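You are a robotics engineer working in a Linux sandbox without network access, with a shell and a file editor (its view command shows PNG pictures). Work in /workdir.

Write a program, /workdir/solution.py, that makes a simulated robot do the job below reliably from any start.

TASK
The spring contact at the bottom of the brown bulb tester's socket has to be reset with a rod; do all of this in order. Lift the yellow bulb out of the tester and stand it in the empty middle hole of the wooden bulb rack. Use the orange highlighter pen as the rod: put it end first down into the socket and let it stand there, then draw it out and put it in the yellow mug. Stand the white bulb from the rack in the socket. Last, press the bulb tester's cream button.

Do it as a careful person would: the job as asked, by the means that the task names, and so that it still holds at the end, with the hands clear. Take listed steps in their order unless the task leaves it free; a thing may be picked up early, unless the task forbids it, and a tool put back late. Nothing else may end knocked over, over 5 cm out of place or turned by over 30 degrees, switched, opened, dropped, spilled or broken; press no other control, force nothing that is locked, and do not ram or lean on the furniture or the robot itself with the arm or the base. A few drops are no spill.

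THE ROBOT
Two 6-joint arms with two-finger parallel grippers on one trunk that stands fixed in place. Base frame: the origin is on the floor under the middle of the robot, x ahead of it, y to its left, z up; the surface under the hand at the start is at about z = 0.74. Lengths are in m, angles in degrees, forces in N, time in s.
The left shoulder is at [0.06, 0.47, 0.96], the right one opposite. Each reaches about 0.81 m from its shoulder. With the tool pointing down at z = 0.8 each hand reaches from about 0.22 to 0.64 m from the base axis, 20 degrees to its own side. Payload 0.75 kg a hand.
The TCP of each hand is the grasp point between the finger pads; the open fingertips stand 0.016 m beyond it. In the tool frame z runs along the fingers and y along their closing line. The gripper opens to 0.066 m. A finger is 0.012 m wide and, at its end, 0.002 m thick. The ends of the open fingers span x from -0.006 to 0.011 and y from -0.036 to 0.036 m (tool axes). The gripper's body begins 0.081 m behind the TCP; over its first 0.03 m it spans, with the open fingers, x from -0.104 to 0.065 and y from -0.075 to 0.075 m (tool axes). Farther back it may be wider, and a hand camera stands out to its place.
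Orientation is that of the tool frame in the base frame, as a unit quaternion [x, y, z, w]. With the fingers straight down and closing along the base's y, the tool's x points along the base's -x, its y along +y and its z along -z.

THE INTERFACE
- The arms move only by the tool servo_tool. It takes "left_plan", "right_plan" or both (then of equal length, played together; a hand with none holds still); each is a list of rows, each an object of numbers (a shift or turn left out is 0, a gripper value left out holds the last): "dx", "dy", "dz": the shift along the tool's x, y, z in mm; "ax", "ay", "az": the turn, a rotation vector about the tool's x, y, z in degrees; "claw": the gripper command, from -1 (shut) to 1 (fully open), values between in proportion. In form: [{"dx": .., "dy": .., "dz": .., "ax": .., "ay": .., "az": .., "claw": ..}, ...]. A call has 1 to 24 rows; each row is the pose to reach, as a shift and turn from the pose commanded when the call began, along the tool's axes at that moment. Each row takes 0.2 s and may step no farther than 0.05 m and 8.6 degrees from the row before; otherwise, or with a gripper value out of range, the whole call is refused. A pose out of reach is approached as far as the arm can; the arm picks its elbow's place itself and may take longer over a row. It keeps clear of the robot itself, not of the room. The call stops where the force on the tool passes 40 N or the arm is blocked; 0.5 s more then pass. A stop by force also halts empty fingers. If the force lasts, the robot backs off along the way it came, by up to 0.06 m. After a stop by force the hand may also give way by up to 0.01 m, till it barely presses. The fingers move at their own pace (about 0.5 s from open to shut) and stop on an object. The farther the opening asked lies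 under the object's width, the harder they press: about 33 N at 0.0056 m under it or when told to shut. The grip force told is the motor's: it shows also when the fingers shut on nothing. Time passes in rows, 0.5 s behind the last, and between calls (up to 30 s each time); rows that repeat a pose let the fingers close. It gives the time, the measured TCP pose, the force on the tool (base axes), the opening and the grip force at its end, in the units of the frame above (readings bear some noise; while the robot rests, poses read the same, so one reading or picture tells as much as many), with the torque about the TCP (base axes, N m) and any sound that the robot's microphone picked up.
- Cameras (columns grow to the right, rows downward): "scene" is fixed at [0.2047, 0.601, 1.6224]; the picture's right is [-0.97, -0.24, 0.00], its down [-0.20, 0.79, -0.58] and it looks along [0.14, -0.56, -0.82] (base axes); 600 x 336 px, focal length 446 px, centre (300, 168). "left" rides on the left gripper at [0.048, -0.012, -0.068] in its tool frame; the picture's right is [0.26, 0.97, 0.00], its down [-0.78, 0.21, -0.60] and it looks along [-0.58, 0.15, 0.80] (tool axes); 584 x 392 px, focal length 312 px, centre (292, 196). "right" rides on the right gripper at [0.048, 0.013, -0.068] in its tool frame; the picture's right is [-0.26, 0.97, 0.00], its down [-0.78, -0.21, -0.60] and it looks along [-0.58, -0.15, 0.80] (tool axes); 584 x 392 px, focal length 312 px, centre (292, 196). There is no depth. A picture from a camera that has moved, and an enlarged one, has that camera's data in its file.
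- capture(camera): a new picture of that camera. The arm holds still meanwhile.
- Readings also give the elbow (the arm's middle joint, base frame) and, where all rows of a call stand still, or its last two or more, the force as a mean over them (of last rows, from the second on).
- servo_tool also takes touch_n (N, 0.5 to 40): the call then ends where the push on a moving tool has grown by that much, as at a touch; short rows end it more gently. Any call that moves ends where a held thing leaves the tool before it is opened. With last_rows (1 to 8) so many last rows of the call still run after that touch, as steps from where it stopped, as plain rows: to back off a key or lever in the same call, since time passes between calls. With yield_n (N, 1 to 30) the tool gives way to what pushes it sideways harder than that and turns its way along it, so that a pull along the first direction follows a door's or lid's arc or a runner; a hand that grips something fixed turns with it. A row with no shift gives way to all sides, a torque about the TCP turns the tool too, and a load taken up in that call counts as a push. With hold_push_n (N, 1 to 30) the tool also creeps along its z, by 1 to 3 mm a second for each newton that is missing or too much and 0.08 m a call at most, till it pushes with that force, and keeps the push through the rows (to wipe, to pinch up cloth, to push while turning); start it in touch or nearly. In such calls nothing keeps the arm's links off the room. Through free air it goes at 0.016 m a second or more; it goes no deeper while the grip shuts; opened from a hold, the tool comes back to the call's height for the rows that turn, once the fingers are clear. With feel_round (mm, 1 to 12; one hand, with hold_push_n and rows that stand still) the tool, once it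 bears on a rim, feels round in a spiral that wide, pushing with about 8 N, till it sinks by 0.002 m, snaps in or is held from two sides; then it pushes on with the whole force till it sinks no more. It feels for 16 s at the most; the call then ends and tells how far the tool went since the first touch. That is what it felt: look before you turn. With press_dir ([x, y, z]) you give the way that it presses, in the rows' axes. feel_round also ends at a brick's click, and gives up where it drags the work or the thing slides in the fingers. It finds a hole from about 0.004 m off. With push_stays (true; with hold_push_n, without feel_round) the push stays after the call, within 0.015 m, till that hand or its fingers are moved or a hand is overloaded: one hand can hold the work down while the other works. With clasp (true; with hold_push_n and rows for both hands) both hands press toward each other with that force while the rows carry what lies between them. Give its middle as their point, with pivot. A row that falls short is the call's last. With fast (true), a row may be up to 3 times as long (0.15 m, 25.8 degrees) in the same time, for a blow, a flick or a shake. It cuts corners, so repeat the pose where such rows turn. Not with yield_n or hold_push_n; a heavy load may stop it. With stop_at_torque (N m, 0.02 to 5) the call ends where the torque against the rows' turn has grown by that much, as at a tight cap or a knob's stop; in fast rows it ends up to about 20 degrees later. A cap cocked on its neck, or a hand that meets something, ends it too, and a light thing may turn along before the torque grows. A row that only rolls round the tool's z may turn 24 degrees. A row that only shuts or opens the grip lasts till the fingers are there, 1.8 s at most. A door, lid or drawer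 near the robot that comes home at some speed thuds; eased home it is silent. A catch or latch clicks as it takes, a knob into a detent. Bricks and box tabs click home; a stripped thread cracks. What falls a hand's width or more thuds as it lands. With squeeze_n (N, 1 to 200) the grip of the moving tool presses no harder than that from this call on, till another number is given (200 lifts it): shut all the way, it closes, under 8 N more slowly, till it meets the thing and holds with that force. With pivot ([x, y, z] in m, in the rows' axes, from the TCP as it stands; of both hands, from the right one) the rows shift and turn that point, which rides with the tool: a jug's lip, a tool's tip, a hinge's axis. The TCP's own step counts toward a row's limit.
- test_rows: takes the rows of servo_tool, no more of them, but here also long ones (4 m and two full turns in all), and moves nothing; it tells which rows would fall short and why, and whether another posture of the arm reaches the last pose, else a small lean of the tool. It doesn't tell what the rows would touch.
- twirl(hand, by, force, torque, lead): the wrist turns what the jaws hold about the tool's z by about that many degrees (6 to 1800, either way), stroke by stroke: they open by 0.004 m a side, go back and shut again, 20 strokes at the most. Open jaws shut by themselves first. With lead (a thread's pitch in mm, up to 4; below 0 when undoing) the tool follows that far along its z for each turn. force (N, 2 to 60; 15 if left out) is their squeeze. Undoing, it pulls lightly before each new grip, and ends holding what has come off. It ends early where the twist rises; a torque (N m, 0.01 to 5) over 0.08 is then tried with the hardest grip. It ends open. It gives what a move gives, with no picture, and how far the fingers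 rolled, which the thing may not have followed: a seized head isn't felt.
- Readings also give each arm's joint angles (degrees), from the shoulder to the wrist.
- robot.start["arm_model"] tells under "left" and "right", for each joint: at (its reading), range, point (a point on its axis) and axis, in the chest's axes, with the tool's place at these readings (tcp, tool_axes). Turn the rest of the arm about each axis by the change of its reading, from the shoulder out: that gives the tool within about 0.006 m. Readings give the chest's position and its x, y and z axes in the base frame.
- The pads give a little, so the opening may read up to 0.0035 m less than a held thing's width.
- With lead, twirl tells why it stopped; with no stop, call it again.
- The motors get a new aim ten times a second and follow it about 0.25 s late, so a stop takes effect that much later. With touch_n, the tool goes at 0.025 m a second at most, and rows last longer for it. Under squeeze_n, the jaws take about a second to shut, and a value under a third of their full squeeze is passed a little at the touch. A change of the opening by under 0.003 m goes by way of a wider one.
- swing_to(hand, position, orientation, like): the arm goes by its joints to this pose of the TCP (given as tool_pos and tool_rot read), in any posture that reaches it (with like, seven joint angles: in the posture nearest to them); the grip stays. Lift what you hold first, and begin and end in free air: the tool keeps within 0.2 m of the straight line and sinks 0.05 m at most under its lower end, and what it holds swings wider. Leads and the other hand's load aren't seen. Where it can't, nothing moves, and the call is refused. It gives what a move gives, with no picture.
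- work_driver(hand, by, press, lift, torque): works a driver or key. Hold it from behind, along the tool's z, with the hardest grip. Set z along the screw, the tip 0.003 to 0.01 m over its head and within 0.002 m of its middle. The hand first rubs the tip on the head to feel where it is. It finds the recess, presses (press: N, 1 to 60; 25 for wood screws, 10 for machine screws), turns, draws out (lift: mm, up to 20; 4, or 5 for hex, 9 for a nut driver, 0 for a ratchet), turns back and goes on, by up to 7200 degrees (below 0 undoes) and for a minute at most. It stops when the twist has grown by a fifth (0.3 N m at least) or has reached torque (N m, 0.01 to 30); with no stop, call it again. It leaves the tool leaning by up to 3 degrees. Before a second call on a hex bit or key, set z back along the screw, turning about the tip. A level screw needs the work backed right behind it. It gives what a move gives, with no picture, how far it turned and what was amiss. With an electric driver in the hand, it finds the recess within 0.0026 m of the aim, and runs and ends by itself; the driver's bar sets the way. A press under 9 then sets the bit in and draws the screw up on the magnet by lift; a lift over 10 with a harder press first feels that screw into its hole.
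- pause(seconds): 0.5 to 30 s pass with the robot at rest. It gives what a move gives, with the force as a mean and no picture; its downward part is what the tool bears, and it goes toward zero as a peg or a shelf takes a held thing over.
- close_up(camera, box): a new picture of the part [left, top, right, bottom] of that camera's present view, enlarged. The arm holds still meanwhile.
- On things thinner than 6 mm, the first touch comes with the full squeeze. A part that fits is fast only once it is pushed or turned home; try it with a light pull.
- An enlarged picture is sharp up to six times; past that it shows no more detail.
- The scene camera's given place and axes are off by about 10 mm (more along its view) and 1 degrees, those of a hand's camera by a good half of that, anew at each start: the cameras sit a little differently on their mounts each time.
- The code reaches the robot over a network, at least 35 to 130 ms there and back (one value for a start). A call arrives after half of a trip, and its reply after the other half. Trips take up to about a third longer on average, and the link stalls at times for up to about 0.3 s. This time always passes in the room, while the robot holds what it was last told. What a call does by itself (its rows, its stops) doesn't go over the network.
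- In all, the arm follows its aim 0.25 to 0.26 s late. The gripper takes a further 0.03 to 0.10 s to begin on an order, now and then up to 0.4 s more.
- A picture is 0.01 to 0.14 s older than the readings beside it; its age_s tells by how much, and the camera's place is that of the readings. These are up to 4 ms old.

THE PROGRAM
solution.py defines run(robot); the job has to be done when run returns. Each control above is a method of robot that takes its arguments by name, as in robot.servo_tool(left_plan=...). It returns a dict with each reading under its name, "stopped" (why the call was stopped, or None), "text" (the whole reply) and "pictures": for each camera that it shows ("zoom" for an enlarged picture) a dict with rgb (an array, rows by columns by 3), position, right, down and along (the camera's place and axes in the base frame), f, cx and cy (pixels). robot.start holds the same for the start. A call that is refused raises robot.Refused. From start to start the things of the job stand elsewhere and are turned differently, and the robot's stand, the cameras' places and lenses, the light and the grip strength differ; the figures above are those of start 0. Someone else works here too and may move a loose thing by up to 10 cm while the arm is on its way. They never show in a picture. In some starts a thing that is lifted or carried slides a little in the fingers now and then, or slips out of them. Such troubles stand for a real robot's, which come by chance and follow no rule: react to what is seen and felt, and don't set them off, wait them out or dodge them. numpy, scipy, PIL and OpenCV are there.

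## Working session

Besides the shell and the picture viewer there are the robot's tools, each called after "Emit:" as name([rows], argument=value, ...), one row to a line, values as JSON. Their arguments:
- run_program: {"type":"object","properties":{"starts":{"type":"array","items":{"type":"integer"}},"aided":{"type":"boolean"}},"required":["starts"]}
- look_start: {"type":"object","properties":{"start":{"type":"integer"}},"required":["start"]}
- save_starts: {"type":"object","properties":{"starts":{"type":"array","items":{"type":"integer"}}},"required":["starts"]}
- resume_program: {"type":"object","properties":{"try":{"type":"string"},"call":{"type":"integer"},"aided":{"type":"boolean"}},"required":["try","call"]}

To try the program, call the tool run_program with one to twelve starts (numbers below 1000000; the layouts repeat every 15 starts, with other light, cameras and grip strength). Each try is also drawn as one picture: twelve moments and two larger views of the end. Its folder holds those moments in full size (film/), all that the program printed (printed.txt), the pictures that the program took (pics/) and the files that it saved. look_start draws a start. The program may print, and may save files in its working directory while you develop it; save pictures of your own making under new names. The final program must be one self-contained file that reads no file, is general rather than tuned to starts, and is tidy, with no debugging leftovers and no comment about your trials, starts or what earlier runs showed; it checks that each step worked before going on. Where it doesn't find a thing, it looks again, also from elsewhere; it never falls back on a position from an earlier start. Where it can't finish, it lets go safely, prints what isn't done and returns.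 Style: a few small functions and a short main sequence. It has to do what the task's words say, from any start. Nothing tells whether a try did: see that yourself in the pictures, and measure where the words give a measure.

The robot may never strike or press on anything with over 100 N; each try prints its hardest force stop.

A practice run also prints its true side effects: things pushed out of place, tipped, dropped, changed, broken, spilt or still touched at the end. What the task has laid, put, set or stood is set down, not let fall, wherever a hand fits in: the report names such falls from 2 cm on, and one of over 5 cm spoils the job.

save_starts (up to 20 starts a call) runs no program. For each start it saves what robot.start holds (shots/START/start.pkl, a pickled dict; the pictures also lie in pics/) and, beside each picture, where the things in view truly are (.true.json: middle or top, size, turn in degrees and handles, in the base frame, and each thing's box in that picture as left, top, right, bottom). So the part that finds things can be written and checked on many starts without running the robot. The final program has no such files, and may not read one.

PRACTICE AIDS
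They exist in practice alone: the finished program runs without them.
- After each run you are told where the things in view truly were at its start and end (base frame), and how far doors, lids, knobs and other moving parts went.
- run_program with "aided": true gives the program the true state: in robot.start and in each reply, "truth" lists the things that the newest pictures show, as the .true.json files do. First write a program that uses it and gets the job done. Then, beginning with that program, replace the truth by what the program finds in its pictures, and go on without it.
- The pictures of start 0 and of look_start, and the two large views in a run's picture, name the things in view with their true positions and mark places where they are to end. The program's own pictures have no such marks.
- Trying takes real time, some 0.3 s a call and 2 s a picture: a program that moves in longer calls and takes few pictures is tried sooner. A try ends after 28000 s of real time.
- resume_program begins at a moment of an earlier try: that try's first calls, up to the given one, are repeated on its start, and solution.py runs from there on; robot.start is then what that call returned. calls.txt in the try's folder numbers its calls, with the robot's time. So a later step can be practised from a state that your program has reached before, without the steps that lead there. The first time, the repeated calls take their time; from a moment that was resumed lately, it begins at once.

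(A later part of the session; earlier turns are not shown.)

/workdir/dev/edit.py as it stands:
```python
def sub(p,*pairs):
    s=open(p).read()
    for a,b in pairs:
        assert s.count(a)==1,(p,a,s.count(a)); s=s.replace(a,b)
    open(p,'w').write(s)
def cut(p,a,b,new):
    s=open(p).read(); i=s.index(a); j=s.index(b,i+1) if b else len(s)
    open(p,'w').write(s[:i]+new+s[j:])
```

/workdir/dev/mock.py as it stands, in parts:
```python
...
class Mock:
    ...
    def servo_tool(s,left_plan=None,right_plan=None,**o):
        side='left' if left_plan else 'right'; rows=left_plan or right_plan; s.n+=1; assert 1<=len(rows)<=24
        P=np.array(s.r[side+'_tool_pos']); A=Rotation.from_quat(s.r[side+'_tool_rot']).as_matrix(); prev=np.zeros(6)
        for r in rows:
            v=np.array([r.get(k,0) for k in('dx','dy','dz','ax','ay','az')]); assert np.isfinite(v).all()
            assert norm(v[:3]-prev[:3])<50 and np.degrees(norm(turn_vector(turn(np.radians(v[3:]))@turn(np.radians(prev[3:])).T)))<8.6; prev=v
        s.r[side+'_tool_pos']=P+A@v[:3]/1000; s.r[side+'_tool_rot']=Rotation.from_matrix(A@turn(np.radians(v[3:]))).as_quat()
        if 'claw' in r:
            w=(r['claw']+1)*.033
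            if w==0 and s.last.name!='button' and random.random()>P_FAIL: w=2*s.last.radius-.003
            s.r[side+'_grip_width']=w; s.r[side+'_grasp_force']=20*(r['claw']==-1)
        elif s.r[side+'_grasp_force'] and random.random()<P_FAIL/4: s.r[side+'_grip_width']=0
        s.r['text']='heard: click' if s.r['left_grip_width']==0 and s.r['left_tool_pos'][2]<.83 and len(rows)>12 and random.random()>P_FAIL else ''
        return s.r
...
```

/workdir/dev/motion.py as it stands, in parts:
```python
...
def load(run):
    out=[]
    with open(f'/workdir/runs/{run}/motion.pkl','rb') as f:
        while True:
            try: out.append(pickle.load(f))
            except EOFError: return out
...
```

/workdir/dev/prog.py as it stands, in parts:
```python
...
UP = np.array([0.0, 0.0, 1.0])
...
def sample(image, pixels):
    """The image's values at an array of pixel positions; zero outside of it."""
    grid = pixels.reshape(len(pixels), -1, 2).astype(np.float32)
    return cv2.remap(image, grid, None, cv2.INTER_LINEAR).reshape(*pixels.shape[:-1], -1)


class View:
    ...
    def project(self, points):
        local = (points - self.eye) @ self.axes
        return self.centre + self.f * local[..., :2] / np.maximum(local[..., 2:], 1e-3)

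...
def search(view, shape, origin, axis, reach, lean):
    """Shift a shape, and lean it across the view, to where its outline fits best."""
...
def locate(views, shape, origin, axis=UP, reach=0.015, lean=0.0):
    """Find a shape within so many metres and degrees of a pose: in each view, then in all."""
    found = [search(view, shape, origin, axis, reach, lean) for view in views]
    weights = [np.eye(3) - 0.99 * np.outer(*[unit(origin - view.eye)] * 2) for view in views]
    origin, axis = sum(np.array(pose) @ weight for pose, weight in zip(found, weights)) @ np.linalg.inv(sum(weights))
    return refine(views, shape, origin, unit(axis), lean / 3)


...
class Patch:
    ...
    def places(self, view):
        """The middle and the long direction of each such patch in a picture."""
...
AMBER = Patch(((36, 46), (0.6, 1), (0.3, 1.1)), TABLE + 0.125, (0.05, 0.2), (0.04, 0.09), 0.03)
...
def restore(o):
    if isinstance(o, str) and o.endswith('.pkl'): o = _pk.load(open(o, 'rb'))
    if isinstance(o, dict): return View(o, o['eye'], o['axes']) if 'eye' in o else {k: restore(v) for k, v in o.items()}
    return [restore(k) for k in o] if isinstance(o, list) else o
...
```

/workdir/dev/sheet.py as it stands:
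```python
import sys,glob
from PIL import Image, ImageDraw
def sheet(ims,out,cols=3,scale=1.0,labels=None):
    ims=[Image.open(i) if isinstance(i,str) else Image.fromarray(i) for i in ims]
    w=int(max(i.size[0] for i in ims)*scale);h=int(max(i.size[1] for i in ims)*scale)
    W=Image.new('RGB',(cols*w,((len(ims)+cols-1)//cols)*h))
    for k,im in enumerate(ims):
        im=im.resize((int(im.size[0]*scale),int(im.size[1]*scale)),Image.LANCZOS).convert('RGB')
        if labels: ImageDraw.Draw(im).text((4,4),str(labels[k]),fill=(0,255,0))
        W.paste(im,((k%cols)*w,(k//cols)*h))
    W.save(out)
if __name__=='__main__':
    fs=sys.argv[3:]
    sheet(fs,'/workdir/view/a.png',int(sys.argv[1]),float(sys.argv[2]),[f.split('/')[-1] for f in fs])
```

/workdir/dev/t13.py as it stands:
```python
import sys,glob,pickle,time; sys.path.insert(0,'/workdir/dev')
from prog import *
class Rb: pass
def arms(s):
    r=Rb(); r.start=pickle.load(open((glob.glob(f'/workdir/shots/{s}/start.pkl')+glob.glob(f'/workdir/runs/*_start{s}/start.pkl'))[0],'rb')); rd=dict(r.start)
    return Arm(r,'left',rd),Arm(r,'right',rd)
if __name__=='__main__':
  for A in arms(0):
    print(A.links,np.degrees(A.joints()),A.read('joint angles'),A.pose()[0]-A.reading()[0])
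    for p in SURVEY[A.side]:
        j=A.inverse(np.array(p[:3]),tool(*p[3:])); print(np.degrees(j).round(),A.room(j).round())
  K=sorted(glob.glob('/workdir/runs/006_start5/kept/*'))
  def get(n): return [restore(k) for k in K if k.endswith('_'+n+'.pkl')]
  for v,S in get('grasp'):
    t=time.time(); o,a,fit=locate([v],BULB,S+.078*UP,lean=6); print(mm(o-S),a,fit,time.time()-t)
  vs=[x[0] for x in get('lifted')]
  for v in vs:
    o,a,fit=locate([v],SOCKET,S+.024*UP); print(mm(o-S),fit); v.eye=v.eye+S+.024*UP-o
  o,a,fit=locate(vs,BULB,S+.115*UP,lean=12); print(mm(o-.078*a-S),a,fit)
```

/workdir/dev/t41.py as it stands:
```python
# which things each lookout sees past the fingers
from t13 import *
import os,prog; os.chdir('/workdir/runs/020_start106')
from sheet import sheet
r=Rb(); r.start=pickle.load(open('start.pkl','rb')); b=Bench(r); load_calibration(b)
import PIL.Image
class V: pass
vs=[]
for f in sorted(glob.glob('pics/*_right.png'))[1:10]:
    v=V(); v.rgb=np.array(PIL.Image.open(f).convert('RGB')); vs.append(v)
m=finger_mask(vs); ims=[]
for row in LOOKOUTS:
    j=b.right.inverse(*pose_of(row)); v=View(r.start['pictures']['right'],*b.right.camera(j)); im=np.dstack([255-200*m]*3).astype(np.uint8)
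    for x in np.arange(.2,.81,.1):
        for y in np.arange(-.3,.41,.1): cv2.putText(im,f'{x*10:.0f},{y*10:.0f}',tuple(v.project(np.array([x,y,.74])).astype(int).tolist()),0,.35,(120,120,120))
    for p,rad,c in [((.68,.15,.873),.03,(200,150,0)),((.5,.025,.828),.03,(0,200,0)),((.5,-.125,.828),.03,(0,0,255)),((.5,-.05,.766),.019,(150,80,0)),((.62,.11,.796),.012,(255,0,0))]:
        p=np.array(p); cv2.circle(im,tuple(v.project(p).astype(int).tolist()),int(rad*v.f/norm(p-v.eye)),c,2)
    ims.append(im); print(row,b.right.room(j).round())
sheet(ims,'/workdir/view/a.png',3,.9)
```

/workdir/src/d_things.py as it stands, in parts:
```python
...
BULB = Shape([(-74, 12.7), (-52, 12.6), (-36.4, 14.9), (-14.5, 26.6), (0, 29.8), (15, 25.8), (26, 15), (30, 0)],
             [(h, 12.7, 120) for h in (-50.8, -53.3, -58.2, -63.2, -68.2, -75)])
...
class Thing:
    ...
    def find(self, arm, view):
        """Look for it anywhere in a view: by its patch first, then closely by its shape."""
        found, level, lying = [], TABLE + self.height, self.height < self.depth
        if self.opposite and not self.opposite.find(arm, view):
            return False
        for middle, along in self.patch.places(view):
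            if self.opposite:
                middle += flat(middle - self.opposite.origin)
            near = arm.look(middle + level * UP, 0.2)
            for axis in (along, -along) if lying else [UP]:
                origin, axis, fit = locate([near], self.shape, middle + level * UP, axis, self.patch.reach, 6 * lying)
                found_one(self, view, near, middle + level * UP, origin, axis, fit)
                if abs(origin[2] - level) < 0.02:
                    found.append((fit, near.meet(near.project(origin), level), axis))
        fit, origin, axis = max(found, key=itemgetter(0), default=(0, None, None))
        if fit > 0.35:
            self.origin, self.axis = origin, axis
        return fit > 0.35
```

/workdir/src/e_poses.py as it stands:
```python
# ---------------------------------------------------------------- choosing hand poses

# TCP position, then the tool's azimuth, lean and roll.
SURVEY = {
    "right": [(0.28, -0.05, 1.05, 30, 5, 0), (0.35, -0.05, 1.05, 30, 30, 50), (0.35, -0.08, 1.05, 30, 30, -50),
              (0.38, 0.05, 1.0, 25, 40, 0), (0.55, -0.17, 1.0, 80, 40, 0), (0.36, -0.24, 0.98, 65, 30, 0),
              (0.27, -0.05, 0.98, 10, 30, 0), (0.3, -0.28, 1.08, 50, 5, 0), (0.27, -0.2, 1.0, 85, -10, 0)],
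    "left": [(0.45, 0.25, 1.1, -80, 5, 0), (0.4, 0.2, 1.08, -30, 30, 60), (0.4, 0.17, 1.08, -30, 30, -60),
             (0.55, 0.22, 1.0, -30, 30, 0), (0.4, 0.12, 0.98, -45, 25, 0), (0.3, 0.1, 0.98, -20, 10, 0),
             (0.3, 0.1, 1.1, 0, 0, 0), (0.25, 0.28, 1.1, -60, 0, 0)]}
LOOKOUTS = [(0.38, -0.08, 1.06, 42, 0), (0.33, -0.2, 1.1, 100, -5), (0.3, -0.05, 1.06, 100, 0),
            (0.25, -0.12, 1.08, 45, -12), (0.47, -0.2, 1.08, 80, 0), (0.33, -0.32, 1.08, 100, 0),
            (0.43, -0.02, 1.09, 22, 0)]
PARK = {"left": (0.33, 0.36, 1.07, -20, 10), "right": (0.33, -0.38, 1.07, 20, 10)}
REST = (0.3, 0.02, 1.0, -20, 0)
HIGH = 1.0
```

```bash
cd /workdir && ./lg 023_start114 50 100 | head -20; echo; ./lg 023_start118 141 161; echo; ./lg 023_start120 179 213 xxx; cat > dev/t42.py <<'E'
from t13 import *
from sheet import sheet
ims=[]
for r in sorted(glob.glob('/workdir/runs/0[12][3670]_start1??')):
    k=sorted(glob.glob(r+'/kept/*whole*'))[0]; v=restore(k)[0]
    dy=.05*(int(r[-3:])%15 in(5,6))
    p=np.array([.68,.15+dy,.873])+np.mgrid[-.015:.015:12j,-.015:.015:12j,0:1].squeeze().T
    c=sample(v.colours,v.project(p)).reshape(-1,3)
    if '020' not in r: print(r[-3:],np.percentile(c,[15,50,85],axis=0).T.round(2).ravel(),len(list(AMBER.places(v))))
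    if r[-3:] in('114','115'): ims+=[v.rgb,np.dstack([cv2.inRange(v.colours,*np.transpose(AMBER.colour))]*3)]
sheet(ims,'/workdir/view/a.png',2,1)
E
cd dev; python3 t42.py
```

```text
[52] calibration 6291 5502 0.317 [0.8 -0.2 0. -1.3 -0. 0.3] [-0.2 -0.5 0.2 1.3 -1.9 -2.2] [-1.5 -5.8 0.] [-3.3 1.8 4.3]
[58] find yellow bulb [0.690 0.158 0.873]  [1.1 1.7 0.] dz -1.8 0.35 None
[60] find blue bulb [0.506 -0.122 0.828]  [-4.7 1.4 0.] dz 1.5 0.61 None
[62] find white bulb [0.505 0.028 0.828]  [3.7 2.1 0.] dz 4.2 0.43 None
[64] find rack's middle hole [0.505 -0.047 0.766]  [1.1 0.9 0.] dz 0.7 0.62 None
[66] find button [0.625 0.114 0.796]  [-24.4 -29.1 0.] dz 1.9 0.88 None
[68] find mug [0.332 0.171 0.835]  [1.5 34.5 0.] dz -26.1 0.25 None
[73] find mug [0.491 0.296 0.835]  [8.1 -39.5 0.] dz 3.1 0.19 None
[75] find mug [0.334 0.174 0.835]  [4.7 45.3 0.] dz -0.2 0.6 None
[86] find yellow bulb [0.687 0.159 0.873]  [1.8 0.6 0.] dz -2.7 0.34 None
[94] find yellow bulb [0.684 0.152 0.873]  [35.2 11.2 0.] dz 4.8 0.23 None

[141] find pen [0.386 0.034 0.748]  [1.7 -6.6 0.] dz 0.3 0.41 None
[141] find pen [0.386 0.034 0.748]  [1.6 -6.5 0.] dz -0.5 0.68 None
[141] GRIP pen 8.723 (90, 0, np.float64(5.9)) 0.029 [-51. 58. 65. -1. 59. -157.] [-19. 66. 62. -138. 46. 148.]
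[141] RELAY left 2.720 0.042 [-0.316 0.133 -0.939]
[142] width 0.041
[147] spot pen 1 [-25.1 10.9 5.3] 4.2 0.08
[152] width 0.066
[161] find pen [0.325 -0.020 0.748]  [1.9 -7.4 0.] dz -2.9 0.67 None
[161] find pen [0.325 -0.020 0.748]  [2. -7.5 0.] dz -5.0 0.43 None
[161] GRIP pen 7.441 (84, 0, np.float64(4.9)) 0.204 [-56. 58. 66. -15. 56. -156.] [-19. 63. 62. -132. 40. 142.]

[179] find pen [0.3 0.003 0.748]  [0.1 3.2 0.] dz 2.4 0.69 None
[179] find pen [0.300 0.003 0.748]  [0.4 3.8 0.] dz 3.6 0.42 None
[179] GRIP pen 3.765 (66, 0, np.float64(1.7)) -0.005 [-49. 54. 79. -34. 43. -85.] [-20. 60. 55. -87. 25. 99.]
[180] width 0.041
[185] spot pen 1 [-0.7 -1.7 3.] 0.4 0.66
[188] spot pen 1 [-0. -0.3 -0.2] 0.3 0.68
[189] take miss [0.8 0.5 -0.7] [-6.7 7.6 -0.2]
[190] width 0.019
[192] width 0.014
[193] width 0.0
[193] STOPPED stopped in row 14 (left hand): the held thing left the tool; the commanded pose is now the measured one
[194] carry [1.6 -2.3 3.9]
[195] width 0.041
[213] find pen [0.309 -0.001 0.748]  [0.8 3.4 0.] dz 2.7 0.67 None
[213] find pen [0.309 -0.000 0.748]  [1.1 3.9 0.] dz 3.8 0.42 None
[213] GRIP pen 3.825 (66, 0, np.float64(1.8)) -0.006 [-49. 55. 77. -34. 45. -85.] [-20. 60. 55. -87. 25. 99.]
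102 [40.61 42.05 42.51  0.66  0.84  0.86  0.74  0.76  0.81] 1
104 [39.5  42.03 42.49  0.45  0.81  0.87  0.72  0.76  0.86] 1
105 [37.45 41.35 42.05  0.38  0.75  0.84  0.76  0.8   0.89] 1
106 [41.71 42.15 42.56  0.74  0.85  0.86  0.72  0.75  0.77] 1
107 [41.49 42.1  42.61  0.57  0.8   0.83  0.73  0.76  0.81] 1
108 [41.02 41.81 42.22  0.56  0.83  0.85  0.74  0.79  0.84] 1
109 [41.4  42.   42.7   0.55  0.82  0.86  0.75  0.79  0.86] 1
111 [41.64 42.06 42.55  0.67  0.81  0.84  0.73  0.76  0.79] 1
113 [40.43 41.75 42.33  0.56  0.82  0.86  0.73  0.76  0.83] 1
114 [39.95 41.79 42.12  0.58  0.82  0.85  0.74  0.77  0.82] 1
115 [38.42 41.64 42.53  0.48  0.8   0.86  0.73  0.76  0.8 ] 1
116 [39.24 41.51 42.23  0.45  0.79  0.85  0.73  0.77  0.89] 1
117 [41.5  42.1  42.54  0.64  0.83  0.85  0.77  0.8   0.84] 1
118 [38.66 41.66 42.46  0.43  0.8   0.86  0.71  0.74  0.82] 1
119 [40.57 42.01 42.68  0.46  0.8   0.85  0.75  0.79  0.88] 1
120 [40.27 41.82 42.43  0.54  0.82  0.85  0.75  0.79  0.84] 1
```

View /workdir/view/a.png

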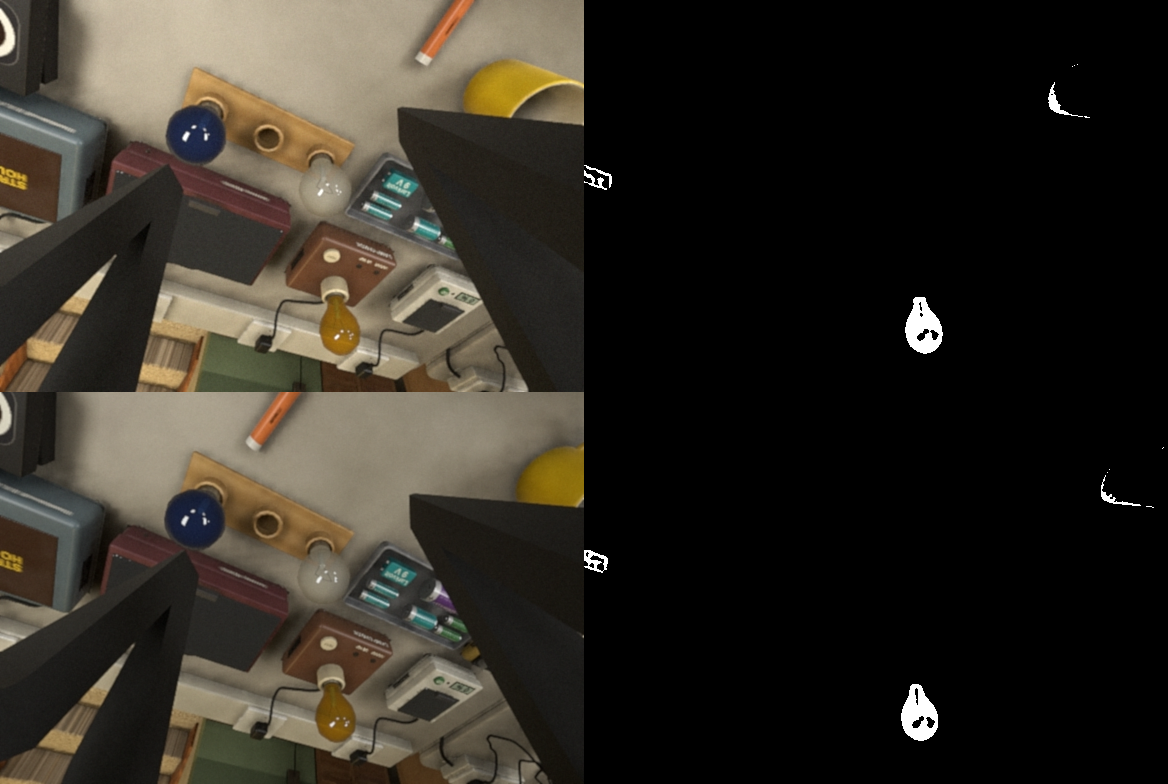

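```bash
cd /workdir && cat > /tmp/ed.py <<'E'
import sys; sys.path.insert(0,'/workdir/dev')
from edit import *
sub('src/d_things.py',
('''        for middle, along in self.patch.places(view):
''','''        shape = replace(self.shape, lowest=self.home.depth - self.depth) if self.home else self.shape
        for middle, along in self.patch.places(view):
'''),("locate([near], self.shape,","locate([near], shape,"))
sub('src/e_poses.py',("(0.43, -0.02, 1.09, 22, 0)","(0.38, -0.05, 1.05, 22, 10)"))
sub('dev/mock.py',("len(rows)>12","len(rows)>11"))
E
python3 /tmp/ed.py && ./build.sh && cd dev && python3 t41.py | tail -1 && cat > t37.py <<'E'
from t13 import *
from collections import defaultdict
R=defaultdict(list)
for f in sorted(glob.glob('/workdir/runs/02[03]*/kept/*find_*')):
    d=pickle.load(open(f,'rb')); o,a,fit=d['got']
    if d['name'] in('yellow bulb','white bulb'):
        d=restore(d); o,a,fit=locate([d['views'][1]],replace(BULB,lowest=-.055 if 'yel' in d['name'] else -.062),d['guess'],UP,.03)
    R[d['name']].append(f"{fit*100:.0f}"+'x'*int(abs(o-d['guess'])[2]>.02))
for k,v in R.items(): print(k,*sorted(v))
E
python3 t37.py; cd ..; cat > dev/spots.py <<'E'
import sys,glob,re,collections,numpy as np
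R=collections.defaultdict(list)
for f in sum([glob.glob(f'/workdir/runs/{a}*/log.txt') for a in sys.argv[1:]],[]):
    for l in open(f):
        m=re.search(r'spot (.*) (\d) \[.* (\S+)$',l)
        if m: R[m[1],m[2]].append(float(m[3]))
for k,v in R.items(): print(*k,len(v),sorted(v)[:6],np.median(v))
E
python3 dev/spots.py 020 023
```

```text
(0.38, -0.05, 1.05, 22, 10) 27.0
yellow bulb 36 50 58 63 63 64 64 65 65 66 66 66 67 67
blue bulb 59 60 60 60 61 62 62 62 62 63 63 63
white bulb 42 43 43 44 45 47 47 47 48 50 50 52
rack's middle hole 58 58 60 60 60 60 62 62 63 63 63 63
button 86 86 86 86 87 87 88 88 88 89 89 89
mug 14 16 16x 17 17 19 19 19 19x 20 20 21x 25x 26x 45 49 51 52 57 60 62 63 63 64 64 66 9x 9x
highlighter 37x 40 41 41 41x 42 42 43 44 44x 45 45 46 48 48x 51 52 66 67 67 67 67 67 68 68 69 69 69 69 70 71 71 71 75
yellow bulb 1 22 [0.46, 0.48, 0.49, 0.5, 0.5, 0.52] 0.54
socket 1 232 [0.61, 0.62, 0.63, 0.63, 0.64, 0.64] 0.71
yellow bulb 2 56 [0.32, 0.34, 0.35, 0.35, 0.36, 0.36] 0.42
rack's middle hole 1 90 [0.43, 0.45, 0.46, 0.46, 0.46, 0.46] 0.51
highlighter 1 83 [0.08, 0.38, 0.41, 0.52, 0.52, 0.52] 0.65
highlighter 2 87 [0.45, 0.46, 0.47, 0.48, 0.49, 0.49] 0.56
mug 1 36 [0.44, 0.51, 0.51, 0.51, 0.51, 0.52] 0.57
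white bulb 1 18 [0.41, 0.42, 0.43, 0.44, 0.45, 0.47] 0.515
rack's end hole 1 18 [0.51, 0.54, 0.55, 0.56, 0.57, 0.57] 0.59
white bulb 2 45 [0.3, 0.33, 0.33, 0.34, 0.34, 0.35] 0.41
button 1 18 [0.8, 0.81, 0.82, 0.82, 0.82, 0.82] 0.84
```

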